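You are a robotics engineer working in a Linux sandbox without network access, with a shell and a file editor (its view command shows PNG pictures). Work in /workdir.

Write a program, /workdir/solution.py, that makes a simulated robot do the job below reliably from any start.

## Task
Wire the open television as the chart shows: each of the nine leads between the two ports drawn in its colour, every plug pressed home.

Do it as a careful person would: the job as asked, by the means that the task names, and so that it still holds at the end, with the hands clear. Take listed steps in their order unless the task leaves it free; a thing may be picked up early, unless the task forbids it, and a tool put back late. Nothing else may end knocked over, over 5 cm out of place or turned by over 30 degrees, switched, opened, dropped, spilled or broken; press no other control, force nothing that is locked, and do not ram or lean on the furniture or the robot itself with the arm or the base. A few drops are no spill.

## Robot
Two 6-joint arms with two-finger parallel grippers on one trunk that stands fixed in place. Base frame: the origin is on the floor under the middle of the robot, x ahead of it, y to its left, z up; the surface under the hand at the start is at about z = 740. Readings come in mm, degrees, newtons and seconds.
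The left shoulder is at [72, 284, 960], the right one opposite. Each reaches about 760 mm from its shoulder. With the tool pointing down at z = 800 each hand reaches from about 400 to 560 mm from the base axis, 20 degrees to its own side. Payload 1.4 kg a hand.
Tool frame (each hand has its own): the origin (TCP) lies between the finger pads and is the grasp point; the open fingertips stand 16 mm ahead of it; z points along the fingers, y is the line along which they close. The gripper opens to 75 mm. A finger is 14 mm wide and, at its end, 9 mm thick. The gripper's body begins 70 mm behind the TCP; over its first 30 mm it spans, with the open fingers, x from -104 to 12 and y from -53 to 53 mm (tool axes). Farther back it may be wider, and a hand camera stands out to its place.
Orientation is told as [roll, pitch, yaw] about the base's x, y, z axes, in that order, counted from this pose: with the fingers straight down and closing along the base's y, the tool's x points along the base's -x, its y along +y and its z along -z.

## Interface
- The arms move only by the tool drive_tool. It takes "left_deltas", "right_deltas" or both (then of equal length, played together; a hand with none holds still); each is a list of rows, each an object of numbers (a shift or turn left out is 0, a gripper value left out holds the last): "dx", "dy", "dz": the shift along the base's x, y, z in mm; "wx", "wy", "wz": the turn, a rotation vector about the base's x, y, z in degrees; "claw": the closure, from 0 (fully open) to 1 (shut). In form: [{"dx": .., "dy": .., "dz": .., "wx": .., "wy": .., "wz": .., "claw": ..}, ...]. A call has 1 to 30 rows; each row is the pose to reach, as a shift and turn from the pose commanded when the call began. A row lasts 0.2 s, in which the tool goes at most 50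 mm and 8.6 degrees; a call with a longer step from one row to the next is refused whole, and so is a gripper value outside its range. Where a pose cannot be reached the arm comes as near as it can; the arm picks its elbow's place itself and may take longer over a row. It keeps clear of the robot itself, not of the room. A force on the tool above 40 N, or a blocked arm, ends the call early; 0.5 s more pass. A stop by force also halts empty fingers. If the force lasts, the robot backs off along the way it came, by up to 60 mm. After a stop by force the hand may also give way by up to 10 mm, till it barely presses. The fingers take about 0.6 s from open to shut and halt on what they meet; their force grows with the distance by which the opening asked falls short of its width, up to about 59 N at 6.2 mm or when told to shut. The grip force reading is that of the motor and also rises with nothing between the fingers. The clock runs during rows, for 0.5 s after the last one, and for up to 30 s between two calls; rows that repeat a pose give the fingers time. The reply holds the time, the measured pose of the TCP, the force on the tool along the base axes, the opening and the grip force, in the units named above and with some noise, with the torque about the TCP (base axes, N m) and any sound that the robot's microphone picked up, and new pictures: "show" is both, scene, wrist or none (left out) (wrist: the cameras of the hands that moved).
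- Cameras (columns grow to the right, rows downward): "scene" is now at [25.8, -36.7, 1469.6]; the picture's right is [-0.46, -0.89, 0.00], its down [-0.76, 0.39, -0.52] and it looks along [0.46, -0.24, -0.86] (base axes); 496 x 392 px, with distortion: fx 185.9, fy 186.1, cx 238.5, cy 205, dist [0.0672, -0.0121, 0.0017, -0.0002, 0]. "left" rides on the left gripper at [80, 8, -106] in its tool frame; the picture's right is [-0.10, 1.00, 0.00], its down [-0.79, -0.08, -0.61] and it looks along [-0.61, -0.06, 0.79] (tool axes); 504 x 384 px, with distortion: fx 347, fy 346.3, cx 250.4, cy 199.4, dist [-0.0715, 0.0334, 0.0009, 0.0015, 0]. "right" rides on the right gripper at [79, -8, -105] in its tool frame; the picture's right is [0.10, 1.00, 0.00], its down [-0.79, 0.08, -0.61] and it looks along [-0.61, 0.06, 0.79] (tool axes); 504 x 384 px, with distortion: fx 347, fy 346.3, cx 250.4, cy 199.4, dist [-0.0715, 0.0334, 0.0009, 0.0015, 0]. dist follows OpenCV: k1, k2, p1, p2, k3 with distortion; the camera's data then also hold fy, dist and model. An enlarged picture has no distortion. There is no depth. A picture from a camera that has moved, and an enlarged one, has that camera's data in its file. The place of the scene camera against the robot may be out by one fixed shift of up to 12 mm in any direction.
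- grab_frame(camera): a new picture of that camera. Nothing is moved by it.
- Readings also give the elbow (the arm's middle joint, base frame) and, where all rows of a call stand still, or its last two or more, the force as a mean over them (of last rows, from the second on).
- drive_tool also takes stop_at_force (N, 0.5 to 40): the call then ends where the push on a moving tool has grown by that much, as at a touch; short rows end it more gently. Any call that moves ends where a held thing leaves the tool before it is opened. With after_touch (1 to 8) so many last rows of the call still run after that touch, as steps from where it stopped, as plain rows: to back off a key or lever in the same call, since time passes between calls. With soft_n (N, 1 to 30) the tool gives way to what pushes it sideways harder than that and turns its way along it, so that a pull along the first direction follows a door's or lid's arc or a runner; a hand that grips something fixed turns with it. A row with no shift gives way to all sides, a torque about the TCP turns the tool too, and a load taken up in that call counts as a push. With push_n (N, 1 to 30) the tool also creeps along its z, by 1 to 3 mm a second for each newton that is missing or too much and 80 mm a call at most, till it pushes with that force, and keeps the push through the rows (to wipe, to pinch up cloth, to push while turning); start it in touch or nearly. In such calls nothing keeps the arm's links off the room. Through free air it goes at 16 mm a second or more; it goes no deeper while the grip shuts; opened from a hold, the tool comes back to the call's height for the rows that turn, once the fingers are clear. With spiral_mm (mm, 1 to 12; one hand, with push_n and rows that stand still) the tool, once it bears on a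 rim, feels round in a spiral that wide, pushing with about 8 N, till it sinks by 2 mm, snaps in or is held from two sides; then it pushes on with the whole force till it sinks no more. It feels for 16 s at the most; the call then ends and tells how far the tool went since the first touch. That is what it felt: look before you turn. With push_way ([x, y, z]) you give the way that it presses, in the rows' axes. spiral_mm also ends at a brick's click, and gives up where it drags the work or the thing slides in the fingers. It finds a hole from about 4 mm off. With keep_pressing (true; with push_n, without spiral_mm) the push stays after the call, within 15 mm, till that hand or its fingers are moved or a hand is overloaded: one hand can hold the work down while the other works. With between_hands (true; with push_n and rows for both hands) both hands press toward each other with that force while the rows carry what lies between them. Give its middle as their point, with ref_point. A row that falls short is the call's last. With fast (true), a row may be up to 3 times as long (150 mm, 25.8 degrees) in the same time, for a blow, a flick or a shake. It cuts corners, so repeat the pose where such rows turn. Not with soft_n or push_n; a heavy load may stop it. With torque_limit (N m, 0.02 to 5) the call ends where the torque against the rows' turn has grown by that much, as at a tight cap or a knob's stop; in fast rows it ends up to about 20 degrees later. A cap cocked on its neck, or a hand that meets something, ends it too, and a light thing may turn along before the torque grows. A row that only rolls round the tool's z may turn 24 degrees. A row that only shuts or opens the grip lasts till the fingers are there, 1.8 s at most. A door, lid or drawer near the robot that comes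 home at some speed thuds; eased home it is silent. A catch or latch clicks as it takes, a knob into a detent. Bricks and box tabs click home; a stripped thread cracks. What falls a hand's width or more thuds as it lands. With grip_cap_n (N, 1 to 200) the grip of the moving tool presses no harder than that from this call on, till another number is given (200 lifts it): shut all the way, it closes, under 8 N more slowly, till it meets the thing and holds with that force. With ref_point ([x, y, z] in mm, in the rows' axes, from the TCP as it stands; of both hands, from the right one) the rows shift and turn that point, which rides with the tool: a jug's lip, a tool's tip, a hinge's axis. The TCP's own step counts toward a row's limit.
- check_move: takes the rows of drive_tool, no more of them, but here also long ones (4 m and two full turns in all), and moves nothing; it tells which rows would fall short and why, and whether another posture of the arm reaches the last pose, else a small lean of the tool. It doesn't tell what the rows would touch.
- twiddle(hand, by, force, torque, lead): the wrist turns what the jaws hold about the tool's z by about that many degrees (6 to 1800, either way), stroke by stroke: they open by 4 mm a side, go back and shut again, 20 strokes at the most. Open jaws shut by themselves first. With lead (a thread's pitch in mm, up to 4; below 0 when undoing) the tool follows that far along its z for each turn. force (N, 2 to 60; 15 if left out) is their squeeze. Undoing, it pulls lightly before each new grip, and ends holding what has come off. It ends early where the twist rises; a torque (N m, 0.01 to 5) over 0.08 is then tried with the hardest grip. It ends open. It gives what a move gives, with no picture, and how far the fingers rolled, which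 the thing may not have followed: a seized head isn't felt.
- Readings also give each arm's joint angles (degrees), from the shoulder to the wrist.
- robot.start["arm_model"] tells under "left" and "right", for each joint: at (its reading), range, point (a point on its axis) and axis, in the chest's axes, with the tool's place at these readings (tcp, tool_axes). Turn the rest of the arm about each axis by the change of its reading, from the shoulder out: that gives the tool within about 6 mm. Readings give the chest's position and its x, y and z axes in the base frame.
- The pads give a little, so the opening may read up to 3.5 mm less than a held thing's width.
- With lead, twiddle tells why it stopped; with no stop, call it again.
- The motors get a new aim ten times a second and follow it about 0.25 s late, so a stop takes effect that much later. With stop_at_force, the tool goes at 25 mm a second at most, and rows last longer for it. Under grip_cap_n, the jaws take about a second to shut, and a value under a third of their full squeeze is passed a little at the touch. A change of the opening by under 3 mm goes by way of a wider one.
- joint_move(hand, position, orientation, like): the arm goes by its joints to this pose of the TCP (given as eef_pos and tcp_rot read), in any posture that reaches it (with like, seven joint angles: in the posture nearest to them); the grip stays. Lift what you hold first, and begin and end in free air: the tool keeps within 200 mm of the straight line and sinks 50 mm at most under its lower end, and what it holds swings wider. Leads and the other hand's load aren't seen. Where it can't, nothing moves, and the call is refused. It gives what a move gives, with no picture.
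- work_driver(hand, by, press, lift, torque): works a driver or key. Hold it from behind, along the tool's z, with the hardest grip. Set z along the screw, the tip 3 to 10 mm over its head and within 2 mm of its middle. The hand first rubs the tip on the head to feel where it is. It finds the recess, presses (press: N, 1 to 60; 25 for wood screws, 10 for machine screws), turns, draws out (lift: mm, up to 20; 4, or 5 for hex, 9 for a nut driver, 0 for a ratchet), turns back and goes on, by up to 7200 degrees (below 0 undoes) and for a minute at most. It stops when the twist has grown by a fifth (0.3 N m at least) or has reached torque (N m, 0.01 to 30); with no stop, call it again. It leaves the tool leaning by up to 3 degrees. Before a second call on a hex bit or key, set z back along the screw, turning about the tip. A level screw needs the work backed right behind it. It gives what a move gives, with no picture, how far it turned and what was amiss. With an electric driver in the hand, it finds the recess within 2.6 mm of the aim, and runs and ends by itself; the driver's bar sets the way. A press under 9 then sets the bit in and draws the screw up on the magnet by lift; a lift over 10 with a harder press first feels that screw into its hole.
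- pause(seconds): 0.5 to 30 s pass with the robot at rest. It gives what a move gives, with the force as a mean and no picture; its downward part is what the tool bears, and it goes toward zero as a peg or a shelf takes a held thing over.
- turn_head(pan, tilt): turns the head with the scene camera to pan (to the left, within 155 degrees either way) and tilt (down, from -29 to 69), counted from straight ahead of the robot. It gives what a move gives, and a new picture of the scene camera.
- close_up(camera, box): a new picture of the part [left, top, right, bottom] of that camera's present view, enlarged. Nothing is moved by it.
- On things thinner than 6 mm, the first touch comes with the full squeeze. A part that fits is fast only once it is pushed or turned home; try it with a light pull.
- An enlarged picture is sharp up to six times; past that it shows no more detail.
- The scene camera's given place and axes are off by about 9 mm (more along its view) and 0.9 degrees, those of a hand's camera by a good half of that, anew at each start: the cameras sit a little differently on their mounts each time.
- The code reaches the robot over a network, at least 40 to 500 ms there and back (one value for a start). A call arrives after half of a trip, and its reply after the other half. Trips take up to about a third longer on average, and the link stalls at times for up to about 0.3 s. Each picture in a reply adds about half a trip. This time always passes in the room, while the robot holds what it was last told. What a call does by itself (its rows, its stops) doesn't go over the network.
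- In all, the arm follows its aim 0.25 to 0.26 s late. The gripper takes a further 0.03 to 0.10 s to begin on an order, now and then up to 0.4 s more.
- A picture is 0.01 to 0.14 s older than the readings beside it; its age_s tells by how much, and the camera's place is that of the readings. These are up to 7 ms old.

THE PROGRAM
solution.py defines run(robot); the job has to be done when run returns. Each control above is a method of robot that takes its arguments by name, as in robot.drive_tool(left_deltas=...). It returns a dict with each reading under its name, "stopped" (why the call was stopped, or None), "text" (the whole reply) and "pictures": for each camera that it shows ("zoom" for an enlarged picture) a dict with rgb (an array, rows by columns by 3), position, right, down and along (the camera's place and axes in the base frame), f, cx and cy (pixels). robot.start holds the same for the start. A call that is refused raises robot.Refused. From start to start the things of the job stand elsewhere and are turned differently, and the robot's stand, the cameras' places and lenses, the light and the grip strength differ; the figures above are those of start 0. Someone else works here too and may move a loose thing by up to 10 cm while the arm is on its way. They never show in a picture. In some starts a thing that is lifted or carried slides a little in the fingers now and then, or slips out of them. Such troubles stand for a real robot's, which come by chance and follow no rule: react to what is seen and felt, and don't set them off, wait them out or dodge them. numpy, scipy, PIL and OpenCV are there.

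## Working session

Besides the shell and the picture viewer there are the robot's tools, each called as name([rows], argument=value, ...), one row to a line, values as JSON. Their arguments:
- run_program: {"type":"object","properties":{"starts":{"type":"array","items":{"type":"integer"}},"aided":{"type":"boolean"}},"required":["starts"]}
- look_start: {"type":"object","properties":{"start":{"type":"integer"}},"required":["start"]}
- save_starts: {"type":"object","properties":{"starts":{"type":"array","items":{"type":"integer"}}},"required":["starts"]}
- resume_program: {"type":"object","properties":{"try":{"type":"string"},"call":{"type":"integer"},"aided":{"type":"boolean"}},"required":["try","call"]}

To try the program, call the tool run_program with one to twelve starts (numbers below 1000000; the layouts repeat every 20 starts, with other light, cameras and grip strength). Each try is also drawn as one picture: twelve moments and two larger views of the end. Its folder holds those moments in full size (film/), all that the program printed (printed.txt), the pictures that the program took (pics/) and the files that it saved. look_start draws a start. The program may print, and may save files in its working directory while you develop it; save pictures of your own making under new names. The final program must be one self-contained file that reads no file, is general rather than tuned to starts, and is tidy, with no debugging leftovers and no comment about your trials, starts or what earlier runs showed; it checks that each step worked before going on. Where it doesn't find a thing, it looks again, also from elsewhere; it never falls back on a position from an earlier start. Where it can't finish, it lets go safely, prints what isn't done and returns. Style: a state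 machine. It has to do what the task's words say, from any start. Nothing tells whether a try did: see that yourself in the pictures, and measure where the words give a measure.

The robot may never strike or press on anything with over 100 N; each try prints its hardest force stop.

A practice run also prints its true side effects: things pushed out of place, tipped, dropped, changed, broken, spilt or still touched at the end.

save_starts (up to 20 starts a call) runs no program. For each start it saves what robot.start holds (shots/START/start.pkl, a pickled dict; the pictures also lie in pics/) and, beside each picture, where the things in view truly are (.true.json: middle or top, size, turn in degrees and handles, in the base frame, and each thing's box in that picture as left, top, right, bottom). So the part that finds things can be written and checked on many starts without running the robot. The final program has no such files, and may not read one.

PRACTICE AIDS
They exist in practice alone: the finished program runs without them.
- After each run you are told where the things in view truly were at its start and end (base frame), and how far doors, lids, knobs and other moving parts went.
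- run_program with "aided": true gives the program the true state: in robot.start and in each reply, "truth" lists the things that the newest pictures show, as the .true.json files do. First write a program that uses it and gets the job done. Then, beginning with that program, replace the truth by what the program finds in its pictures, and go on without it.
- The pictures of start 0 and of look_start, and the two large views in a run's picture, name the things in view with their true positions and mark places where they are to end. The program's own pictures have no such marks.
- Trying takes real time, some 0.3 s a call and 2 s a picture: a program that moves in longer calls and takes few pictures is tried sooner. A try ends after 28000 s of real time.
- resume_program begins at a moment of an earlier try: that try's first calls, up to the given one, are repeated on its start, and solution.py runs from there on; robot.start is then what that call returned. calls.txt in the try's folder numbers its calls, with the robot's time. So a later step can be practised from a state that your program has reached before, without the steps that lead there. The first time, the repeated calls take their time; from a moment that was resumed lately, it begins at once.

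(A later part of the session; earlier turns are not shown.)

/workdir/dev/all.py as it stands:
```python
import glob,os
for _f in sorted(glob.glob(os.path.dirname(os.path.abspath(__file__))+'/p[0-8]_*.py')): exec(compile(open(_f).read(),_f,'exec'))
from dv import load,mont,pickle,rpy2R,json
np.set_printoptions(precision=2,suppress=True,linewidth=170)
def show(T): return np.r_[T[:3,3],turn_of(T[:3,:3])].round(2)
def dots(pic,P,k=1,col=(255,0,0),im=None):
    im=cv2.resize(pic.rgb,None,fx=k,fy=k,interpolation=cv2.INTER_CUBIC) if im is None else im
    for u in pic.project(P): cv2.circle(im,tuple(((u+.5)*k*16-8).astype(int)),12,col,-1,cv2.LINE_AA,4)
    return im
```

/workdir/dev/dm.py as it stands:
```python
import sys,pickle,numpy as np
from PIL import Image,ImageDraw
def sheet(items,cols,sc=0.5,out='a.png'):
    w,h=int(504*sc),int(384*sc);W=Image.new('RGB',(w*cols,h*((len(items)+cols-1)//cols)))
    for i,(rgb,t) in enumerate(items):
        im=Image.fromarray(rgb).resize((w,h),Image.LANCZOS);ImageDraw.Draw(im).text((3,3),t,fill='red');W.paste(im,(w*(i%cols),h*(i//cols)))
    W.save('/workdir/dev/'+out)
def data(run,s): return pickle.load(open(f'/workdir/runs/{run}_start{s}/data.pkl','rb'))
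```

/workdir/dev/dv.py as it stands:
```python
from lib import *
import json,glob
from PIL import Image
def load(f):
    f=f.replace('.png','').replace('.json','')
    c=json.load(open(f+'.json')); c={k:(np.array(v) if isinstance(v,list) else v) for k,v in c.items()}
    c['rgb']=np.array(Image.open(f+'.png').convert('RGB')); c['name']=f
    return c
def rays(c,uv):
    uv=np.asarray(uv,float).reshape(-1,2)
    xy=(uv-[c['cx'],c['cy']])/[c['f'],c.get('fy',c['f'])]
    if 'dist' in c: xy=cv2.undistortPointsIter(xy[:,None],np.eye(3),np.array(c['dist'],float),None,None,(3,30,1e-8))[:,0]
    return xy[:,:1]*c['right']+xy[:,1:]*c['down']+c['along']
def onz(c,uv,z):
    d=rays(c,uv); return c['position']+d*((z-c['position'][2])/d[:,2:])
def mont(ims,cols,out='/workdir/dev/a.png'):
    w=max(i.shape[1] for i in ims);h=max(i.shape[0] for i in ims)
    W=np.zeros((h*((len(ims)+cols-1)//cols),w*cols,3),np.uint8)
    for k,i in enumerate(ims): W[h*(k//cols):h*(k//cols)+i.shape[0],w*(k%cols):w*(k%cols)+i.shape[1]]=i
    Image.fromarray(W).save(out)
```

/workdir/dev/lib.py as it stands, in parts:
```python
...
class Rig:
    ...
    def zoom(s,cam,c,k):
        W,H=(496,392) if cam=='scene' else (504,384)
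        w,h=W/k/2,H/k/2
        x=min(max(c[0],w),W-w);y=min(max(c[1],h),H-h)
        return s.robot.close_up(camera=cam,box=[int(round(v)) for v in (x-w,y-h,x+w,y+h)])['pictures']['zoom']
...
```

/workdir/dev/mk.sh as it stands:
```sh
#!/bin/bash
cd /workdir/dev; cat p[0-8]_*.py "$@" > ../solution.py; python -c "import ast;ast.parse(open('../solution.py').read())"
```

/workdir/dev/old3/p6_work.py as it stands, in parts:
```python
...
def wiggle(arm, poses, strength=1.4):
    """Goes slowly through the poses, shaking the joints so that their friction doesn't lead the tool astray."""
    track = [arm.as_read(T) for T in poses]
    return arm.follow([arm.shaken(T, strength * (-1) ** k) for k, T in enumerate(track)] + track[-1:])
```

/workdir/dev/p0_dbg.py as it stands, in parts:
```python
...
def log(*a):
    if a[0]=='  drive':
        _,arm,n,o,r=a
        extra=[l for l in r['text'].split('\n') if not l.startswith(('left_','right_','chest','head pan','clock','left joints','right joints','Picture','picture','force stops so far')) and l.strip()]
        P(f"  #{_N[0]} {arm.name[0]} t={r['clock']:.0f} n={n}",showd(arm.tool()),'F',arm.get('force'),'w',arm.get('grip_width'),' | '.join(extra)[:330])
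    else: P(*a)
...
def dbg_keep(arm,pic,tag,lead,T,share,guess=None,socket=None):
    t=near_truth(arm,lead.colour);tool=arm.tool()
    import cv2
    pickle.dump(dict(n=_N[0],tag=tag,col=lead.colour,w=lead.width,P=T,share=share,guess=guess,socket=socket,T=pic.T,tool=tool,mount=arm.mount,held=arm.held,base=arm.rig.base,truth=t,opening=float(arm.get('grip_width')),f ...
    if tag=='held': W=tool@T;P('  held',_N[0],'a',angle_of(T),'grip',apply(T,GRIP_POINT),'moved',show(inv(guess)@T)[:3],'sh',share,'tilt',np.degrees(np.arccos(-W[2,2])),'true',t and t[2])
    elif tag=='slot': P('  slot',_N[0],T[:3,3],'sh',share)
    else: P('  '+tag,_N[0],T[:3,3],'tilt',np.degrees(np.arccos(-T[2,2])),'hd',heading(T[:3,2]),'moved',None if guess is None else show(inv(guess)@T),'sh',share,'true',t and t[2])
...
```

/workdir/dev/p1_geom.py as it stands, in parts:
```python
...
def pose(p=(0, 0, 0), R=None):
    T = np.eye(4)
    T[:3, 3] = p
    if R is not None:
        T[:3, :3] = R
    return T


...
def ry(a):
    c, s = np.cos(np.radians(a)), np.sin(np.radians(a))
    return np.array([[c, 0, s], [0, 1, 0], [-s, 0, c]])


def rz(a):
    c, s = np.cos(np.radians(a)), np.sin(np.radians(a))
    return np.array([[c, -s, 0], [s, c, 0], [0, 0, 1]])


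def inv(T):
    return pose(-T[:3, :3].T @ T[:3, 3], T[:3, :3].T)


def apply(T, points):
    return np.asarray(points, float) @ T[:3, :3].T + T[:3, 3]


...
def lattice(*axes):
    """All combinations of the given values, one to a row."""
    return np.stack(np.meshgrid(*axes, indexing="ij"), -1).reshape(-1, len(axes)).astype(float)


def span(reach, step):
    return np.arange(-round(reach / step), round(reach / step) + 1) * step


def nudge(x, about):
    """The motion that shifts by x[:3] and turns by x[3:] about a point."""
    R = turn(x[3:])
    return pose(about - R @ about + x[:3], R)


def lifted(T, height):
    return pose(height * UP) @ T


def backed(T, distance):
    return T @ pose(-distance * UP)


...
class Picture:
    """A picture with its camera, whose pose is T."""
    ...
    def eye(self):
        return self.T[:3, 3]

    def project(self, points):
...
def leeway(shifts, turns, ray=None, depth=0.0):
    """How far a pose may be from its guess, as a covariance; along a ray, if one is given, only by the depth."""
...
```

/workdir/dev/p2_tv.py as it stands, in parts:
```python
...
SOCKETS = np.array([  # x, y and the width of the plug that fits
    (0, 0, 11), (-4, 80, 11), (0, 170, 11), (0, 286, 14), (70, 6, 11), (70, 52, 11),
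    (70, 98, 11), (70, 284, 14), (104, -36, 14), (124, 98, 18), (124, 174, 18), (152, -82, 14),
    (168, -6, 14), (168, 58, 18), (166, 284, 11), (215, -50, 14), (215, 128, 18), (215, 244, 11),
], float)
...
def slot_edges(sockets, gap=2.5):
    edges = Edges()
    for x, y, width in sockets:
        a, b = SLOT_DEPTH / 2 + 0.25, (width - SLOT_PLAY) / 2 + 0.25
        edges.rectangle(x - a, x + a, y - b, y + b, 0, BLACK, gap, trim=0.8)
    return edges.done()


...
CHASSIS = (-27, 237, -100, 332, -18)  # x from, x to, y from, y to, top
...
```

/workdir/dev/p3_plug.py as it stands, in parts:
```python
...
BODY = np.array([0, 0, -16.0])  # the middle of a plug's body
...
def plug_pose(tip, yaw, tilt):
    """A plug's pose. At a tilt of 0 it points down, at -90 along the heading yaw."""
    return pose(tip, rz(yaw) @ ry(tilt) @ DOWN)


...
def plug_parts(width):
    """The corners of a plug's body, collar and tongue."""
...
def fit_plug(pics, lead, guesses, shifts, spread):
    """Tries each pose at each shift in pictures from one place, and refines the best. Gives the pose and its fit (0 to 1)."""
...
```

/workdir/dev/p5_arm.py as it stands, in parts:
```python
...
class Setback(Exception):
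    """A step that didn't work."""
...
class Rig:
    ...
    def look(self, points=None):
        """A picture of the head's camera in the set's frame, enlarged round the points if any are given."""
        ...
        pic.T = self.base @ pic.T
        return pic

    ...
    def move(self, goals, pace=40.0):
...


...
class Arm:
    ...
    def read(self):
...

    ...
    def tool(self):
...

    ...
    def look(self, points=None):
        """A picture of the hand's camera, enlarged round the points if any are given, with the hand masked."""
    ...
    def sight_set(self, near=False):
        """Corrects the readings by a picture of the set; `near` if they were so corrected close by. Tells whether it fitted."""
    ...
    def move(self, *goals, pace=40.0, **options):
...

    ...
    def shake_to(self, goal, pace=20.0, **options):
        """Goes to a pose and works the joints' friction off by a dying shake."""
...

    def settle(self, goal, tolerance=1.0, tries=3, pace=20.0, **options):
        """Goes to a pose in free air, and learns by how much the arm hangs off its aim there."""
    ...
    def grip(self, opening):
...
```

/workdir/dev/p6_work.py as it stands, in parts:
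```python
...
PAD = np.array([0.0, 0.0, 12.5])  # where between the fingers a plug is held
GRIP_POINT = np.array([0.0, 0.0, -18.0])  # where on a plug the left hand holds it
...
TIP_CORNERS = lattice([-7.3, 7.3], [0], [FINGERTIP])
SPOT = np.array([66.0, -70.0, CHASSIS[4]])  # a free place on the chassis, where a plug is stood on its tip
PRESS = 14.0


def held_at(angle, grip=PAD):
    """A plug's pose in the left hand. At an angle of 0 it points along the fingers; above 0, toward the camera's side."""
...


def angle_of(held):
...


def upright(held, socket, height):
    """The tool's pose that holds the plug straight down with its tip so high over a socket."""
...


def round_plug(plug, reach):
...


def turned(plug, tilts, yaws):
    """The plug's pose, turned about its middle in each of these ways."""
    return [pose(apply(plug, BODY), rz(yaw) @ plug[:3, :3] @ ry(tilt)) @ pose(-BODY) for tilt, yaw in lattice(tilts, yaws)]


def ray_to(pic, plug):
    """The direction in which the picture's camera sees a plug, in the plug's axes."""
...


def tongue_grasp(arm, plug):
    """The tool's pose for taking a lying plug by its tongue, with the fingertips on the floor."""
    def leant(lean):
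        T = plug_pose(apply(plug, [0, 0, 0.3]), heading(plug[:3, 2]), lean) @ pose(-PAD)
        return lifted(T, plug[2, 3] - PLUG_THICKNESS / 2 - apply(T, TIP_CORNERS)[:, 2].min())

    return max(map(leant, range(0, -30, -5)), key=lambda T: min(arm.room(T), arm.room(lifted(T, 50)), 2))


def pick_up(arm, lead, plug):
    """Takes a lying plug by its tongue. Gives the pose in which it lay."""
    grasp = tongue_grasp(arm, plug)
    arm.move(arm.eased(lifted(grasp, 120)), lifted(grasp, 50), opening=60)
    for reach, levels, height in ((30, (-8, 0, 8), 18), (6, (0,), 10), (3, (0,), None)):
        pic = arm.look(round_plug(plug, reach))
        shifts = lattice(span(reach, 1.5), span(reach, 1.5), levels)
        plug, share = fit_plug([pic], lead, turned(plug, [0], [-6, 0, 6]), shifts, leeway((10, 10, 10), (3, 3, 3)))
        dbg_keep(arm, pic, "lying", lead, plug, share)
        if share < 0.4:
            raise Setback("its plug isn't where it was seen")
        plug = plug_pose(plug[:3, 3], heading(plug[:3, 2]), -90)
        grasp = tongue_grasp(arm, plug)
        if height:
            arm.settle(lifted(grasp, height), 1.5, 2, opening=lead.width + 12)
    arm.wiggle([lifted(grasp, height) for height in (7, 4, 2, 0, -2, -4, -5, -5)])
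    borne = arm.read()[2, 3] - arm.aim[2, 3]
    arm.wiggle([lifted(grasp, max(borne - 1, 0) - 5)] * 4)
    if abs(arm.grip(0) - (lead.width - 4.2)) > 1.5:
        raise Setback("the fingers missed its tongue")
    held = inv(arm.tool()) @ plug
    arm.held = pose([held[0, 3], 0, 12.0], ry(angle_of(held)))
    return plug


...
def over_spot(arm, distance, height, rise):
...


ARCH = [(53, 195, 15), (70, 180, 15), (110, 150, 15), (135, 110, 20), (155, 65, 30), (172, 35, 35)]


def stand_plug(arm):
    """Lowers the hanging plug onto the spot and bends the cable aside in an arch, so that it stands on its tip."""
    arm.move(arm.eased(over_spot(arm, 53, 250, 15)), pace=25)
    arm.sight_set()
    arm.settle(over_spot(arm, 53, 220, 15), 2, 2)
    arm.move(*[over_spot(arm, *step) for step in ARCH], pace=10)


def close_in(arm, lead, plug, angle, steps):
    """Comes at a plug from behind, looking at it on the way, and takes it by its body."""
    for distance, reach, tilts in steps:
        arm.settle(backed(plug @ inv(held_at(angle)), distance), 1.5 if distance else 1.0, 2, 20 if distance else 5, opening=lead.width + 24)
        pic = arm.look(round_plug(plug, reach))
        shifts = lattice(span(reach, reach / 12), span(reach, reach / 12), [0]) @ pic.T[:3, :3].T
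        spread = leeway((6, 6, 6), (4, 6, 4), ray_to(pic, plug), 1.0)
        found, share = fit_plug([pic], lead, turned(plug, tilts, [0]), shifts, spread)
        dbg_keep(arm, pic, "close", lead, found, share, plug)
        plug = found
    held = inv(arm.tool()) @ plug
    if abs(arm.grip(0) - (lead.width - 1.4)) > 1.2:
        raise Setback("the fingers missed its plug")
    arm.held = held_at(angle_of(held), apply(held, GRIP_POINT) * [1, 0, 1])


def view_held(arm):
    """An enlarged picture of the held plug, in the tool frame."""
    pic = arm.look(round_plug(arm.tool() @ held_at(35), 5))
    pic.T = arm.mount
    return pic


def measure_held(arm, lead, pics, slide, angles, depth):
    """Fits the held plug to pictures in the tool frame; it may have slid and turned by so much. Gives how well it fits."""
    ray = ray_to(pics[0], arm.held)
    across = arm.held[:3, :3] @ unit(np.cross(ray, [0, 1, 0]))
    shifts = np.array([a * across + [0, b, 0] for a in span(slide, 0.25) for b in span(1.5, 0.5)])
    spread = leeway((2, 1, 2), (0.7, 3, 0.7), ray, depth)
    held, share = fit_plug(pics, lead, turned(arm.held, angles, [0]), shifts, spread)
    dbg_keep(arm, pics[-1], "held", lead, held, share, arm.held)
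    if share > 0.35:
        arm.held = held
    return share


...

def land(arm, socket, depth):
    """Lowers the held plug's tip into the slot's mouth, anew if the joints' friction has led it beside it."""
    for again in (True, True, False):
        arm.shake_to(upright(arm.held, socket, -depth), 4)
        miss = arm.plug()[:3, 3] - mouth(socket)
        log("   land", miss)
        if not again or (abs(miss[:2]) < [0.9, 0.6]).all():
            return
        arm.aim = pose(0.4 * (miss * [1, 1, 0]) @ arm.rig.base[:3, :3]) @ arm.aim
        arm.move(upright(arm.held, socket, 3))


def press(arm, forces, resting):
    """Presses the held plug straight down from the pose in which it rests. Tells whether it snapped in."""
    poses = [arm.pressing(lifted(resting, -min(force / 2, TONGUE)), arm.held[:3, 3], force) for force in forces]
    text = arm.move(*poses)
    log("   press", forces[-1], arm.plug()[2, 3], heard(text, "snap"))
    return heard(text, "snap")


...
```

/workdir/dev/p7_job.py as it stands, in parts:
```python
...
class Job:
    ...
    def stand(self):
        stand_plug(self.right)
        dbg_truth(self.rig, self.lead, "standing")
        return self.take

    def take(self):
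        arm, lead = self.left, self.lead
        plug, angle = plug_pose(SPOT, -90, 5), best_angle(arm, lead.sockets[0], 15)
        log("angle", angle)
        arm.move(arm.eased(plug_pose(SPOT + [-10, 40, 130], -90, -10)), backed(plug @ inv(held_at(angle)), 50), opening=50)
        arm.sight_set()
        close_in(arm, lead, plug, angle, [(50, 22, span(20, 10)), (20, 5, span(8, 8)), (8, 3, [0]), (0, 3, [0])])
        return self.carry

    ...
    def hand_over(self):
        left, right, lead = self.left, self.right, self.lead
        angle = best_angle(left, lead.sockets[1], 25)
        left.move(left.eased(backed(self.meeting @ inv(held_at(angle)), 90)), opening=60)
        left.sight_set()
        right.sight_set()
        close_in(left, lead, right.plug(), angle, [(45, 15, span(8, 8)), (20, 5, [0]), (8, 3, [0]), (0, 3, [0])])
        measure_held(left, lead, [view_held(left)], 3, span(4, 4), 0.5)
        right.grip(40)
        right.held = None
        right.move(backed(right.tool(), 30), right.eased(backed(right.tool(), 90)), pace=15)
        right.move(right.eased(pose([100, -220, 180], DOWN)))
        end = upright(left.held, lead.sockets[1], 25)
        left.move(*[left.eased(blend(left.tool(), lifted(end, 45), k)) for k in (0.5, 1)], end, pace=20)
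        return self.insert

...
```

```bash
cd /workdir/dev; python - <<'E'
s=open('p6_work.py').read()
def rep(a,b,cnt=1):
    global s
    assert s.count(a)>=1,a
    s=s.replace(a,b)
rep("SPOT = np.array([66.0, -70.0, CHASSIS[4]])","SPOT = np.array([70.0, -72.0, CHASSIS[4]])")
rep('''def turned(plug, tilts, yaws):
    """The plug's pose, turned about its middle in each of these ways."""
    return [pose(apply(plug, BODY), rz(yaw) @ plug[:3, :3] @ ry(tilt)) @ pose(-BODY) for tilt, yaw in lattice(tilts, yaws)]
''','''def turned(plug, about, rolls=(0,), tilts=(0,), twists=(0,)):
    """The plug's pose, turned about one of its points and its x, y and z axes in each of these ways."""
    return [plug @ nudge(np.r_[0, 0, 0, spin], about) for spin in lattice(rolls, tilts, twists)]
''')
rep("turned(plug, [0], [-6, 0, 6])","turned(plug, BODY, rolls=span(6, 6))")
rep('''def tongue_grasp(arm, plug):''','''def land(arm, goal, point, tolerance):
    """Lowers the tool to a pose, anew if the joints' friction has led a point of it aside by more than the tolerance."""
    for again in (True, True, False):
        arm.shake_to(goal, 4)
        miss = (apply(arm.tool(), point) - apply(goal, point)) * [1, 1, 0]
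        log("   land", apply(arm.tool(), point) - apply(goal, point))
        if not again or (abs(miss[:2]) < tolerance).all():
            return
        arm.aim = pose(0.4 * miss @ arm.rig.base[:3, :3]) @ arm.aim
        arm.move(lifted(goal, 4))


def tongue_grasp(arm, plug):''')
rep("for reach, levels, height in ((30, (-8, 0, 8), 18), (6, (0,), 10), (3, (0,), None)):","for reach, levels, height in ((30, (-8, 0, 8), 18), (6, (0,), 9), (3, (0,), None)):")
rep("arm.settle(lifted(grasp, height), 1.5, 2, opening=lead.width + 12)","arm.settle(lifted(grasp, height), 1.2, 2, opening=lead.width + 5)")
rep('''    arm.wiggle([lifted(grasp, height) for height in (7, 4, 2, 0, -2, -4, -5, -5)])
    borne = arm.read()[2, 3] - arm.aim[2, 3]
    arm.wiggle([lifted(grasp, max(borne - 1, 0) - 5)] * 4)
''','''    land(arm, lifted(grasp, -2), PAD, 1.0)
''')
rep('''    held = inv(arm.tool()) @ plug
    arm.held = pose([held[0, 3], 0, 12.0], ry(angle_of(held)))
''','''    held = inv(arm.tool()) @ plug
    log("picked", held[:3, 3], angle_of(held))
    arm.held = pose([held[0, 3], 0, 12.0], ry(angle_of(held)))
''')
rep('''ARCH = [(53, 195, 15), (70, 180, 15), (110, 150, 15), (135, 110, 20), (155, 65, 30), (172, 35, 35)]


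''','')
rep('''    arm.sight_set()
    arm.settle(over_spot(arm, 53, 220, 15), 2, 2)
    arm.move(*[over_spot(arm, *step) for step in ARCH], pace=10)
''','''    arm.sight_set()
    measure_held(arm, lead, [view_held(arm)], 2, span(40, 8), 1.0)
    arm.settle(over_spot(arm, 53, 225, 15), 2, 2)
    arm.move(*[over_spot(arm, *step) for step in ARCH], pace=10)
''')
rep("def stand_plug(arm):","def stand_plug(arm, lead):")
rep("PRESS = 14.0\n","ARCH = [(53, 197, 15), (75, 182, 15), (112, 150, 15), (138, 105, 20)]  # distance, height and rise of the cable's held end\nPRESS = 14.0\n")
a=s.index("def close_in");b=s.index("def view_held")
s=s[:a]+'''def close_in(arm, lead, plug, angle, floor=None):
    """Comes at a plug from behind, looking at it on the way, and takes it by its body. Its tip may stand on a floor."""
    for distance, reach, wide in ((50, 24, 20), (22, 5, 8), (8, 3, 0), (0, 3, 0)):
        goal = backed(plug @ inv(held_at(angle)), distance)
        arm.settle(goal, 1.5 if distance else 1.0, 2, 20 if distance else 5, opening=lead.width + 24)
        pic = arm.look(round_plug(plug, reach))
        shifts = lattice(span(reach, reach / 13), span(reach, reach / 13), [0])
        if floor is None:
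            shifts = shifts @ pic.T[:3, :3].T
        guesses = turned(plug, np.zeros(3), span(wide / 2, 10), span(wide, 9), span(wide, 20))
        found, share = fit_plug([pic], lead, guesses, shifts, leeway((6, 6, 6), (4, 6, 6), ray_to(pic, plug), 1.0))
        if floor is not None:
            ray = found[:3, 3] - pic.eye
            found = pose(ray * (floor + 0.3 - found[2, 3]) / ray[2]) @ found
        dbg_keep(arm, pic, "close", lead, found, share, plug)
        plug = found
    held = inv(arm.tool()) @ plug
    if abs(arm.grip(0) - (lead.width - 1.4)) > 1.2:
        raise Setback("the fingers missed its plug")
    arm.held = held_at(angle_of(held), apply(held, GRIP_POINT) * [1, 0, 1])


'''+s[b:]
rep("pic = arm.look(round_plug(arm.tool() @ held_at(35), 5))","pic = arm.look(round_plug(arm.plug(), 8))")
rep("turned(arm.held, angles, [0]), shifts","turned(arm.held, apply(inv(arm.held), PAD), tilts=angles), shifts")
a=s.index("def land(arm, socket, depth)");b=s.index("def press(")
s=s[:a]+s[b:]
rep("land(arm, socket, depth)","land(arm, upright(arm.held, socket, -depth), arm.held[:3, 3], (0.9, 0.6))")
open('p6_work.py','w').write(s)
s=open('p7_job.py').read()
rep("stand_plug(self.right)","stand_plug(self.right, self.lead)")
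rep("plug_pose(SPOT, -90, 5)","plug_pose(SPOT - [6, 0, 0], -90, -10)")
rep("close_in(arm, lead, plug, angle, [(50, 22, span(20, 10)), (20, 5, span(8, 8)), (8, 3, [0]), (0, 3, [0])])","close_in(arm, lead, plug, angle, SPOT[2])")
rep("close_in(left, lead, right.plug(), angle, [(45, 15, span(8, 8)), (20, 5, [0]), (8, 3, [0]), (0, 3, [0])])","close_in(left, lead, right.plug(), angle)")
rep("backed(plug @ inv(held_at(angle)), 50), opening=50)","backed(plug @ inv(held_at(angle)), 55), opening=50)")
open('p7_job.py','w').write(s)
E
cat > e31.py <<'E'
def ONLY(seed):
    sets=[('pink','blue'),('brown','purple'),('white','yellow'),('red','orange'),('blue','green'),('brown','white')]
    return sets[seed%6]
E
./mk.sh e31.py
```

```text
(no output)
```

run_program(starts=[0,2,9,19,11,13], aided=true)

```text
start 0: the program ran to its end; ended at 136 s after 71 calls; force stops 1, the hardest at 40 N; side effects: none; picture: runs/042_start0/film.png
truly, at the start (base frame, mm): yellow lead middle [388.0, -165.0, 746.0]; yellow plug middle [275.0, -165.0, 748.0], turned -90.0 degrees; yellow plug middle [501.0, -165.0, 748.0], turned -90.0 degrees; blue lead middle [388.0, -200.0, 746.0]; blue plug middle [275.0, -200.0, 748.0], turned -90.0 degrees; blue plug middle [501.0, -200.0, 748.0], turned -90.0 degrees; brown lead middle [388.0, -235.0, 746.0]; brown plug middle [275.0, -235.0, 748.0], turned -90.0 degrees; brown plug middle [501.0, -235.0, 748.0], turned -90.0 degrees; green lead middle [388.0, -270.0, 746.0]; green plug middle [275.0, -270.0, 748.0], turned -90.0 degrees; green plug middle [501.0, -270.0, 748.0], turned -90.0 degrees; white lead middle [388.0, -305.0, 746.0]; white plug middle [275.0, -305.0, 748.0], turned -90.0 degrees; white plug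 middle [501.0, -305.0, 748.0], turned -90.0 degrees; pink lead middle [388.0, -340.0, 746.0]
truly, at the end (base frame, mm): yellow lead middle [388.0, -165.0, 746.0]; yellow plug middle [275.0, -165.0, 748.0], turned -90.0 degrees; yellow plug middle [501.0, -165.0, 748.0], turned -90.0 degrees; blue lead middle [388.0, -200.0, 746.0]; blue plug middle [275.0, -200.0, 748.0], turned -90.0 degrees; blue plug middle [501.0, -200.0, 748.0], turned -90.0 degrees; brown lead middle [388.0, -235.0, 746.0]; brown plug middle [275.0, -235.0, 748.0], turned -90.0 degrees; brown plug middle [501.0, -235.0, 748.0], turned -90.0 degrees; green lead middle [388.0, -270.0, 746.0]; green plug middle [275.0, -270.0, 748.0], turned -90.0 degrees; green plug middle [501.0, -270.0, 748.0], turned -90.0 degrees; white lead middle [388.0, -305.0, 746.0]; white plug middle [275.0, -305.0, 748.0], turned -90.0 degrees; white plug middle [501.0, -305.0, 748.0], turned -90.0 degrees; pink lead middle [387.0, -340.0, 746.0]
[('red', 0), ('orange', 0)]

start 2: the program ran to its end; ended at 304 s after 151 calls; force stops 0; side effects: none; picture: runs/042_start2/film.png
truly, at the start (base frame, mm): yellow lead middle [391.0, -218.0, 746.0]; yellow plug middle [278.0, -211.0, 748.0], turned -94.0 degrees; yellow plug middle [504.0, -226.0, 748.0], turned -94.0 degrees; blue lead middle [389.0, -253.0, 746.0]; blue plug middle [276.0, -246.0, 748.0], turned -94.0 degrees; blue plug middle [501.0, -261.0, 748.0], turned -94.0 degrees; brown lead middle [386.0, -288.0, 746.0]; brown plug middle [274.0, -280.0, 748.0], turned -94.0 degrees; brown plug middle [499.0, -296.0, 748.0], turned -94.0 degrees; green lead middle [384.0, -323.0, 746.0]; green plug middle [271.0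, -315.0, 748.0], turned -94.0 degrees; green plug middle [497.0, -331.0, 748.0], turned -94.0 degrees; white lead middle [382.0, -358.0, 746.0]; white plug middle [269.0, -350.0, 748.0], turned -94.0 degrees; white plug middle [494.0, -366.0, 748.0], turned -94.0 degrees; pink lead middle [379.0, -393.0, 746.0]
truly, at the end (base frame, mm): yellow lead middle [391.0, -218.0, 746.0]; yellow plug middle [278.0, -210.0, 748.0], turned -94.0 degrees; yellow plug middle [504.0, -226.0, 748.0], turned -94.0 degrees; blue lead middle [389.0, -253.0, 746.0]; blue plug middle [276.0, -245.0, 748.0], turned -94.0 degrees; blue plug middle [501.0, -260.0, 748.0], turned -94.0 degrees; brown lead middle [383.0, 239.0, 793.0]; brown plug middle [301.0, 267.0, 783.0], turned -100.0 degrees; brown plug middle [368.0, 188.0, 785.0], turned 172.0 degrees; green lead middle [384.0, -323.0, 746.0]; green plug middle [271.0, -315.0, 748.0], turned -94.0 degrees; green plug middle [497.0, -330.0, 748.0], turned -94.0 degrees; white lead middle [382.0, -358.0, 746.0]; white plug middle [269.0, -350.0, 748.0], turned -94.0 degrees; white plug middle [494.0, -365.0, 748.0], turned -94.0 degrees; pink lead middle [379.0, -393.0, 746.0]
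[('brown', 1), ('purple', 0)]

start 9: the program ran to its end; ended at 160 s after 84 calls; force stops 1, the hardest at 51 N; side effects: none; picture: runs/042_start9/film.png
truly, at the start (base frame, mm): yellow lead middle [338.0, -165.0, 746.0]; yellow plug middle [225.0, -165.0, 748.0], turned -90.0 degrees; yellow plug middle [451.0, -165.0, 748.0], turned -90.0 degrees; blue lead middle [338.0, -200.0, 746.0]; blue plug middle [225.0, -200.0, 748.0], turned -90.0 degrees; blue plug middle [451.0, -200.0, 748.0], turned -90.0 degrees; brown lead middle [338.0, -235.0, 746.0]; brown plug middle [225.0, -235.0, 748.0], turned -90.0 degrees; brown plug middle [451.0, -235.0, 748.0], turned -90.0 degrees; green lead middle [338.0, -270.0, 746.0]; green plug middle [225.0, -270.0, 748.0], turned -90.0 degrees; green plug middle [451.0, -270.0, 748.0], turned -90.0 degrees; white lead middle [338.0, -305.0, 746.0]; white plug middle [225.0, -305.0, 748.0], turned -90.0 degrees; white plug middle [451.0, -305.0, 748.0], turned -90.0 degrees; pink lead middle [338.0, -340.0, 746.0]
truly, at the end (base frame, mm): yellow lead middle [338.0, -165.0, 746.0]; yellow plug middle [225.0, -165.0, 748.0], turned -90.0 degrees; yellow plug middle [451.0, -165.0, 748.0], turned -90.0 degrees; blue lead middle [277.0, -192.0, 759.0]; blue plug middle [266.0, -82.0, 775.0], turned -177.0 degrees; blue plug middle [289.0, -302.0, 751.0], turned -180.0 degrees; brown lead middle [338.0, -235.0, 746.0]; brown plug middle [225.0, -235.0, 748.0], turned -90.0 degrees; brown plug middle [451.0, -235.0, 748.0], turned -90.0 degrees; green lead middle [249.0, -197.0, 763.0]; green plug middle [300.0, -134.0, 750.0], turned 170.0 degrees; green plug middle [254.0, -296.0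, 750.0], turned 138.0 degrees; white lead middle [338.0, -306.0, 746.0]; white plug middle [225.0, -306.0, 748.0], turned -92.0 degrees; white plug middle [451.0, -305.0, 748.0], turned -90.0 degrees; pink lead middle [338.0, -340.0, 746.0]
[('blue', 0), ('green', 0)]

start 19: the program ran to its end; ended at 275 s after 148 calls; force stops 1, the hardest at 43 N; side effects: tw brown lead is still touched; picture: runs/042_start19/film.png
truly, at the start (base frame, mm): yellow lead middle [338.0, -115.0, 746.0]; yellow plug middle [225.0, -115.0, 748.0], turned -90.0 degrees; yellow plug middle [451.0, -115.0, 748.0], turned -90.0 degrees; blue lead middle [338.0, -150.0, 746.0]; blue plug middle [225.0, -150.0, 748.0], turned -90.0 degrees; blue plug middle [451.0, -150.0, 748.0], turned -90.0 degrees; brown lead middle [338.0, -185.0, 746.0]; brown plug middle [225.0, -185.0, 748.0], turned -90.0 degrees; brown plug middle [451.0, -185.0, 748.0], turned -90.0 degrees; green lead middle [338.0, -220.0, 746.0]; green plug middle [225.0, -220.0, 748.0], turned -90.0 degrees; green plug middle [451.0, -220.0, 748.0], turned -90.0 degrees; white lead middle [338.0, -255.0, 746.0]; white plug middle [225.0, -255.0, 748.0], turned -90.0 degrees; white plug middle [451.0, -255.0, 748.0], turned -90.0 degrees; pink lead middle [338.0, -290.0, 746.0]
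truly, at the end (base frame, mm): yellow lead middle [338.0, -115.0, 746.0]; yellow plug middle [225.0, -115.0, 748.0], turned -90.0 degrees; yellow plug middle [451.0, -115.0, 748.0], turned -90.0 degrees; blue lead middle [338.0, -150.0, 746.0]; blue plug middle [225.0, -150.0, 748.0], turned -90.0 degrees; blue plug middle [451.0, -150.0, 748.0], turned -90.0 degrees; brown lead middle [141.0, 582.0, 1024.0]; brown plug middle [117.0, 611.0, 946.0], turned -132.0 degrees; green lead middle [338.0, -220.0, 746.0]; green plug middle [225.0, -220.0, 748.0], turned -90.0 degrees; green plug middle [451.0, -220.0, 748.0], turned -90.0 degrees; white lead middle [338.0, -255.0, 746.0]; white plug middle [225.0, -255.0, 748.0], turned -90.0 degrees; white plug middle [451.0, -255.0, 748.0], turned -90.0 degrees; pink lead middle [338.0, -290.0, 746.0]; pink plug middle [225.0, -290.0, 748.0], turned -90.0 degrees
[('brown', 1), ('purple', 0)]

start 11: the program ran to its end; ended at 296 s after 135 calls; force stops 0; side effects: none; picture: runs/042_start11/film.png
truly, at the start (base frame, mm): yellow lead middle [401.0, -225.0, 746.0]; yellow plug middle [289.0, -212.0, 748.0], turned -97.0 degrees; yellow plug middle [513.0, -239.0, 748.0], turned -97.0 degrees; blue lead middle [397.0, -260.0, 746.0]; blue plug middle [284.0, -246.0, 748.0], turned -97.0 degrees; blue plug middle [509.0, -274.0, 748.0], turned -97.0 degrees; brown lead middle [392.0, -295.0, 746.0]; brown plug middle [280.0, -281.0, 748.0], turned -97.0 degrees; brown plug middle [505.0, -308.0, 748.0], turned -97.0 degrees; green lead middle [388.0, -329.0, 746.0]; green plug middle [276.0, -316.0, 748.0], turned -97.0 degrees; green plug middle [500.0, -343.0, 748.0], turned -97.0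 degrees; white lead middle [384.0, -364.0, 746.0]; white plug middle [272.0, -351.0, 748.0], turned -97.0 degrees; white plug middle [496.0, -378.0, 748.0], turned -97.0 degrees; pink lead middle [380.0, -399.0, 746.0]
truly, at the end (base frame, mm): yellow lead middle [401.0, -226.0, 746.0]; yellow plug middle [289.0, -212.0, 748.0], turned -97.0 degrees; yellow plug middle [513.0, -239.0, 748.0], turned -97.0 degrees; blue lead middle [376.0, -227.0, 760.0]; blue plug middle [361.0, -116.0, 775.0], turned -174.0 degrees; blue plug middle [390.0, -336.0, 750.0], turned 179.0 degrees; brown lead middle [392.0, -295.0, 746.0]; brown plug middle [280.0, -281.0, 748.0], turned -97.0 degrees; brown plug middle [505.0, -309.0, 748.0], turned -97.0 degrees; green lead middle [388.0, -330.0, 746.0]; green plug middle [276.0, -316.0, 748.0], turned -97.0 degrees; green plug middle [500.0, -343.0, 748.0], turned -97.0 degrees; white lead middle [384.0, -365.0, 746.0]; white plug middle [272.0, -351.0, 748.0], turned -97.0 degrees; white plug middle [496.0, -378.0, 748.0], turned -97.0 degrees; pink lead middle [503.0, 203.0, 784.0]
[('pink', 0), ('blue', 0)]

start 13: the program ran to its end; ended at 338 s after 186 calls; force stops 0; side effects: none; picture: runs/042_start13/film.png
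truly, at the start (base frame, mm): yellow lead middle [340.0, -167.0, 746.0]; yellow plug middle [227.0, -167.0, 748.0], turned -90.0 degrees; yellow plug middle [453.0, -168.0, 748.0], turned -90.0 degrees; blue lead middle [340.0, -202.0, 746.0]; blue plug middle [227.0, -202.0, 748.0], turned -90.0 degrees; blue plug middle [453.0, -203.0, 748.0], turned -90.0 degrees; brown lead middle [340.0, -237.0, 746.0]; brown plug middle [227.0, -237.0, 748.0], turned -90.0 degrees; brown plug middle [453.0, -238.0, 748.0], turned -90.0 degrees; green lead middle [340.0, -272.0, 746.0]; green plug middle [227.0, -272.0, 748.0], turned -90.0 degrees; green plug middle [453.0, -273.0, 748.0], turned -90.0 degrees; white lead middle [340.0, -307.0, 746.0]; white plug middle [227.0, -307.0, 748.0], turned -90.0 degrees; white plug middle [453.0, -308.0, 748.0], turned -90.0 degrees; pink lead middle [340.0, -342.0, 746.0]
truly, at the end (base frame, mm): yellow lead middle [340.0, -167.0, 746.0]; yellow plug middle [227.0, -167.0, 748.0], turned -90.0 degrees; yellow plug middle [453.0, -168.0, 748.0], turned -90.0 degrees; blue lead middle [409.0, 107.0, 805.0]; blue plug middle [384.0, 49.0, 793.0], turned -98.0 degrees; blue plug middle [440.0, 112.0, 793.0], turned -97.0 degrees; brown lead middle [340.0, -237.0, 746.0]; brown plug middle [227.0, -237.0, 748.0], turned -90.0 degrees; brown plug middle [453.0, -237.0, 748.0], turned -90.0 degrees; green lead middle [262.0, 26.0, 805.0]; green plug middle [210.0, 14.0, 794.0], turned -98.0 degrees; green plug middle [280.0, 11.0, 792.0], turned -98.0 degrees; white lead middle [340.0, -307.0, 746.0]; white plug middle [227.0, -307.0, 748.0], turned -90.0 degrees; white plug middle [453.0, -307.0, 748.0], turned -90.0 degrees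; pink lead middle [340.0, -342.0, 746.0]
[('blue', 2), ('green', 2)]
```

```bash
cd /workdir/dev; cat > lg.sh <<'E'
#!/bin/bash
# lg.sh run pattern maxchars starts...
r=$1;p=$2;m=$3;shift 3
for s in "$@"; do echo "== $s"; grep -E "$p" /workdir/runs/${r}_start$s/log.txt | sed 's/array//g;s/np.float64//g;s/np.True_/T/g;s/moved None //;s/true None//' | sed -E 's/([0-9]\.[0-9]{2})[0-9]+/\1/g; s/\[ +/[/g; s/ +\]/]/g' | tr -s ' ' | cut -c1-${W:-130} | tr '\n' ';' | cut -c1-$m; echo; done
E
W=150 ./lg.sh 042 'SETBACK|picked|held|close|angle|stopped|reach|heard' 3000 0 9 11
```

```text
== 0
picked [-2.5 -1.2 13.1] -88.99; held 29 a -91.57 grip [17.4 0.1 12.5] moved [0. 0.4 -1.9] sh 1.0 tilt 74.6 ;angle 12; close 36 [54. -68.7 -17.7] tilt 13.04 hd -81.23 moved [3.2 -10. -0.9 -1.8 -3. -7.8] sh 0.97 ; close 38 [55.3 -70.7 -17.7] tilt 12.95 hd -81.1 moved [-2.1 1. 0.5 -0. 0.1 -1.2] sh 0.91 ; close 40 [54.4 -72.8 -17.7] tilt 13.04 hd -79.93 moved [-1.9 -1.2 0.4 -0.3 -0.1 -0.6] sh 0.84 ; close 42 [55.5 -73.5 -17.7] tilt 13.12 hd -79.18 moved [-0.8 1. 0.2 -0.2 -0.1 -2.5] sh 0.78 ; held 46 a -14.27 grip [1. -0.5 13.7] moved [-5.5 -0.6 -0.3] sh 0.83 tilt 38.58 ; held 53 a -14.23 grip [1.1 -0.5 13.5] moved [0. 0.1 -0.2] sh 0.85 tilt 3.2 ; #54 l t=107 n=11 [-10.4 162.2 45.4 -1.6 17.4 -3.3] F [-1.4 -0.7 0.3] w 9.4 stops so far: 1, the hardest at 40 N | stopped in row 3 (left hand): the f;SETBACK insert the move was stopped (stopped in row 3 (left hand): the force on the tool passed its limit at 40 N (the readings are from after the sto;SETBACK find it isn't to be seen;

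== 9
picked [1. 0.1 12.3] -89.75; held 23 a -90.29 grip [19.1 0.2 13.3] moved [1.2 0.3 -0.2] sh 1.0 tilt 74.25 true 75;angle 15; close 29 [53.1 -61.3 -17.7] tilt 25.25 hd -111.78 moved [10.5 -10.9 -2.2 8.4 -14. 6.3] sh 0.37 true 11; close 32 [58.1 -68.2 -17.7] tilt 27.95 hd -104.43 moved [-5.8 5.9 2. -2.7 -3.3 1.8] sh 0.23 true 11; #33 l t=68 n=12 [60.4 -32.9 44.7 -40.2 -23.8 -90.] F [-3. 5.1 4.5] w 40.1 stops so far: 1, the hardest at 51 N | stopped in row 3 (left hand): the fo;SETBACK take the move was stopped (stopped in row 3 (left hand): the force on the tool passed its limit at 51 N (the readings are from after the stop);picked [1.3 -1.1 13.] -89.56; held 58 a -89.56 grip [19.6 -0.1 13.5] moved [1.6 0.4 -0.3] sh 1.0 tilt 74.38 true 75;angle 0; close 65 [81. -73.9 -17.7] tilt 12.67 hd 65.53 moved [-1.9 17. 0. -5.2 21.5 0.5] sh 0.41 true 67; #66 l t=138 n=13 [68.4 -64.9 53. -1.5 -3.8 -90.2] F [-4. 4.5 0.4] w 35.1 left hand out of reach, approached as far as the arm can: row 2 (row 2: the ; #67 l t=139 n=13 [68.2 -65.2 53.2 -1.6 -3.9 -90.2] F [-0.7 1.7 -0.1] w 35.1 left hand out of reach, approached as far as the arm can: row 1 (row 1: t; close 68 [78.3 -73.9 -17.7] tilt 4.35 hd 31.89 moved [-0. -2.7 -0.3 1.5 -9.2 0.7] sh 0.44 true 81; #69 l t=140 n=12 [68.2 -65.3 53.2 -1.6 -3.9 -90.2] F [-1.5 2.6 -0.6] w 35.1 left hand out of reach, approached as far as the arm can: row 1 (row 1: t; #70 l t=141 n=12 [68.2 -65.3 53.2 -1.6 -3.9 -90.2] F [-1.3 2.4 0.3] w 35.1 left hand out of reach, approached as far as the arm can: row 1 (row 1: th; close 71 [78.3 -74.8 -17.7] tilt 3.99 hd -5.08 moved [-0.8 0.1 -0. -0.3 -2.6 -1.1] sh 0.33 true 81; #72 l t=142 n=19 [69.5 -65.4 52.8 -1.6 -3.9 -90.1] F [-2.8 6.3 -1.2] w 35.1 left hand out of reach, approached as far as the arm can: row 1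 (row 1: t; #73 l t=143 n=19 [68.5 -66.1 52.3 -1.5 -3.8 -90.2] F [-1. 1.9 0.4] w 35.1 left hand out of reach, approached as far as the arm can: row 1 (row 1: the; close 74 [78.6 -75. -17.7] tilt 4.43 hd -29.81 moved [-0.3 0.3 0. 0.1 -1.8 -0.] sh 0.4 true 83;SETBACK take the fingers missed its plug; #78 l t=147 n=7 [68.6 -66.2 52.5 -1.3 -3.8 -90.3] F [-1.3 1.1 0.2] w 27.0 left hand out of reach, approached as far as the arm can: row 1 (row 1: the;

== 11
picked [0.8 -0.7 12.1] -89.84; held 26 a -89.1 grip [18.9 -0.3 12.4] moved [0.6 0.1 -0.] sh 1.0 tilt 73.28 ;angle 15; close 32 [59.6 -61.6 -17.7] tilt 11.58 hd -82.08 moved [10.2 -4.4 -2.1 -1.5 -1.6 -6.4] sh 0.84 ; close 34 [58.9 -63.2 -17.7] tilt 7.72 hd -83.63 moved [-1.5 -0.9 0.3 0.3 3.9 -0.6] sh 0.86 ; close 37 [59.1 -62.9 -17.7] tilt 7.26 hd -81.29 moved [0.2 0.3 -0. -0.3 0.5 -0.5] sh 0.83 ; close 39 [59. -63.8 -17.7] tilt 8.06 hd -81.68 moved [-0.9 -0.2 0.1 0. -0.8 0.] sh 0.85 ; held 43 a -6.77 grip [1.7 -0. 13.2] moved [-5.1 -0.1 -0.4] sh 0.84 tilt 28.72 ; held 50 a -12.45 grip [2.3 0. 13.6] moved [-1.1 0. 0.2] sh 0.8 tilt 4.82 ; held 52 a -12.52 grip [2.4 0. 13.6] moved [0. 0. -0.] sh 0.88 tilt 0.64 ; held 57 a -12.51 grip [2.3 0. 13.6] moved [-0. -0. -0.] sh 0.91 tilt 0.28 ; held 62 a -12.5 grip [2.4 0. 13.6] moved [0. -0. 0.] sh 0.91 tilt 0.23 ; held 67 a -12.54 grip [2.4 0. 13.7] moved [-0. 0. 0.] sh 0.91 tilt 0.27 ; held 72 a -12.51 grip [2.4 0. 13.6] moved [0. -0. -0.] sh 0.91 tilt 0.56 ; held 76 a -12.53 grip [2.4 0. 13.6] moved [-0. 0. -0.] sh 0.84 tilt 0.08 ; held 81 a -12.65 grip [2.4 0.2 13.6] moved [-0. 0.2 -0.] sh 0.65 tilt 0.26 ;SETBACK insert its plug didn't go in; #89 l t=187 n=6 [113.6 204.9 170.2 -0.6 -4.3 1.] F [2.5 1.9 1.5] w 26.1 left hand out of reach, approached as far as the arm can: row 4 (row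 4: the a;picked [1.1 -1.6 11.5] -89.72; held 108 a -89.19 grip [19.3 -0.5 11.7] moved [-0.1 0. -0.2] sh 1.0 tilt 73.87 true 75;angle 15; close 115 [56. -70.2 -17.7] tilt 14.99 hd -77.18 moved [1.7 -8. -0.6 -2.7 -5. -13.2] sh 0.93 true 14; close 117 [56.1 -73.1 -17.7] tilt 13.86 hd -80.23 moved [-2.8 -0.6 0.7 0.7 1.2 0.8] sh 0.94 true 14; close 119 [56.7 -73.3 -17.7] tilt 13.79 hd -78.68 moved [-0.2 0.6 0.1 -0.4 0.1 -0.2] sh 0.92 true 14; close 122 [56.4 -74. -17.7] tilt 11.4 hd -77.38 moved [-0.6 -0.5 0.2 -0.3 2.4 -1.5] sh 0.57 true 14; held 126 a -4.51 grip [-0. 0.2 12.9] moved [-5.4 0.2 -0.3] sh 0.77 tilt 32.7 true 13;SETBACK carry its plug sits badly in the hand; #130 r t=282 n=1 [69.6 -238.5 117.4 14.9 15.1 -90.7] F [-0.9 0.4 -0.6] w 33.8 heard: thud;
```

```bash
cd /workdir/dev; cat > pd.py <<'E'
from all import *
from dm import sheet
from PIL import Image
def log(*a): pass
import all as _A;_A.log=log
class L_:
    def __init__(s,c,w): s.colour,s.width=c,w
def recs(run,s,tags=None):
    d=f'/workdir/runs/{run}_start{s}';out=[]
    calls=[l for l in open(d+'/calls.txt')]
    for f in sorted(glob.glob(d+'/k*.pkl')):
        r=pickle.load(open(f,'rb'))
        if tags is None or r['tag'] in tags: r['dir']=d;r['s']=s;r['lead']=L_(r['col'],r['w']);out.append(r)
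    return out
def pic_of(d):
    if 'rgb' not in d: d['rgb']=cv2.imdecode(d['png'],1)
    T=d['T'];p=Picture(dict(rgb=d['rgb'],position=T[:3,3],right=T[:3,0],down=T[:3,1],along=T[:3,2],f=d['f'][0],cx=d['c'][0],cy=d['c'][1]));p.mask=cv2.imdecode(d['mask'],0);return p
def wire(pic,P,w,k=1,gain=None):
    gain=gain or float(np.clip(200/np.percentile(pic.rgb,97),1,2.5))
    im=cv2.resize(np.clip(pic.rgb*gain,0,255).astype(np.uint8),None,fx=k,fy=k,interpolation=cv2.INTER_CUBIC)
    for part in plug_parts(w):
        uv=(pic.project(apply(P,part))+.5)*k-.5
        h=cv2.convexHull(uv.astype(np.float32))[:,0]
        cv2.polylines(im,[np.round(h*16).astype(np.int32)],True,(255,0,255),1,cv2.LINE_AA,4)
    return im
E
head -30 ../runs/042_start11/calls.txt | cut -c1-150; ls ../runs/042_start11/pics | head -40 | tr '\n' ' '; ls ../runs/042_start11 | head -30 | tr '\n' ' '; cat ../runs/042_start11/pics/0*zoom.json | head -c 900
```

```text
1 3.2 s drive_tool
2 6.3 s drive_tool
3 8.1 s turn_head
4 8.6 s grab_frame
5 9.5 s grab_frame
6 10.4 s close_up
7 15.1 s drive_tool
8 16.2 s drive_tool
9 16.5 s close_up
10 25.1 s drive_tool
11 25.4 s grab_frame
12 29.1 s drive_tool
13 29.4 s close_up
14 33.2 s drive_tool
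15 33.6 s close_up
16 37.2 s drive_tool
17 40.2 s drive_tool
18 40.5 s close_up
19 44.4 s drive_tool
20 45.4 s drive_tool
21 48.6 s drive_tool
22 50.0 s drive_tool
23 53.9 s drive_tool
24 57.3 s drive_tool
25 57.7 s grab_frame
26 58.3 s close_up
27 62.1 s drive_tool
28 66.3 s drive_tool
29 70.5 s drive_tool
30 70.8 s grab_frame
000_left.json 000_left.png 000_right.json 000_right.png 000_scene.json 000_scene.png 004_scene.json 004_scene.png 005_scene.json 005_scene.png 006_scene.json 006_scene.png 007_zoom.json 007_zoom.png 011_zoom.json 011_zoom.png 014_right.json 014_right.png 016_zoom.json 016_zoom.png 019_zoom.json 019_zoom.png 023_zoom.json 023_zoom.png 032_right.json 032_right.png 033_zoom.json 033_zoom.png 039_left.json 039_left.png 041_zoom.json 041_zoom.png 044_zoom.json 044_zoom.png 048_zoom.json 048_zoom.png 050_zoom.json 050_zoom.png 053_zoom.json 053_zoom.png calls.txt film film.png k0013lying.pkl k0015lying.pkl k0018lying.pkl k0026held.pkl k0032close.pkl k0034close.pkl k0037close.pkl k0039close.pkl k0043held.pkl k0050held.pkl k0052held.pkl k0052slot.pkl k0057held.pkl k0057slot.pkl k0062held.pkl k0062slot.pkl k0067held.pkl k0067slot.pkl k0072held.pkl k0072slot.pkl k0076held.pkl k0076slot.pkl k0081held.pkl k0081slot.pkl k0095lying.pkl k0097lying.pkl k0100lying.pkl {"position": [33.2, 0.1, 1468.2], "right": [0.0014, -1.0, 0.0], "down": [-0.8655, -0.0012, -0.5009], "along": [0.5009, 0.0007, -0.8655], "f": 759.5, "cx": 64.4, "cy": 464.2, "age_s": 0.028}{"position": [33.2, 0.1, 1468.2], "right": [0.0014, -1.0, 0.0], "down": [-0.8655, -0.0012, -0.5009], "along": [0.5009, 0.0007, -0.8655], "f": 684.2, "cx": -92.2, "cy": 157.8, "age_s": 0.04}{"position": [432.4, -416.6, 919.3], "right": [0.0524, 0.9985, -0.015], "down": [0.8174, -0.0343, 0.5751], "along": [0.5738, -0.0424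, -0.818], "f": 741.6, "cx": 214.7, "cy": 439.2, "age_s": 0.054}{"position": [432.1, -404.1, 888.0], "right": [0.0457, 0.9988, -0.0181], "down": [0.8161, -0.0269, 0.5773], "along": [0.5761, -0.0411, -0.8163], "f": 1590.2, "cx": 189.2, "cy": 563.6, "age_s": 0.028}{"position": [432.2, -404.9, 879.2], "right": [0.0499, 0.9986, -0.0187], "down": [0.8163, -0.03, 0.5768], "along": [0.5754, -0.
```

```bash
cd /workdir/dev; python - <<'E'
s=open('pd.py').read()
s=s.replace("    if 'rgb' not in d: d['rgb']=cv2.imdecode(d['png'],1)\n","    if 'rgb' not in d: d['rgb']=np.array(Image.open(file_of(d)).convert('RGB'))\n")
s+='''_IX={}
def file_of(d,back=0):
    if d['dir'] not in _IX: _IX[d['dir']]=[(f[:-4]+'png',json.load(open(f))) for f in sorted(glob.glob(d['dir']+'/pics/*zoom.json'))]
    ix=_IX[d['dir']];k=min(range(len(ix)),key=lambda k:abs(ix[k][1]['f']-d['f'][0])+abs(ix[k][1]['cx']-d['c'][0])+abs(ix[k][1]['cy']-d['c'][1])+abs(int(ix[k][0].split('/')[-1].split('_')[0])-d['n']*1.3)*1e-3)
    return ix[k-back][0]
'''
open('pd.py','w').write(s)
E
cat > sh.py <<'E'
import sys
from pd import *
run,tags,cols,sc=sys.argv[1],sys.argv[2].split(','),int(sys.argv[3]),float(sys.argv[4]);it=[]
for a in sys.argv[5:]:
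    s,_,r=a.partition(':');rs=[tuple(map(int,(x.split('-')*2)[:2])) for x in r.split(',')] if r else [(0,9999)]
    for d in recs(run,s,tags):
        if any(lo<=d['n']<=hi for lo,hi in rs):
            p=pic_of(d);P=d['guess'] if d['tag']=='slot' else d['P'];im=wire(p,P,d['w'])
            if d['tag'] in('slot','miss'): im=dots(p,apply(d['P'] if d['tag']=='slot' else np.eye(4),slot_edges(SOCKETS[[d['socket']]],1)[:,:3]),1,(0,255,255),im)
            it.append((im,f"{s} {d['n']} {d['tag']} {d['share']:.2f} a{angle_of(P if d['tag']=='held' else inv(d['tool'])@P):.0f}"))
print(len(it));sheet(it[:30],cols,sc)
E
python sh.py 042 close,held,miss 5 0.62 0:36-53 11:32-57,115-126 9:29-32
```

```text
21
```

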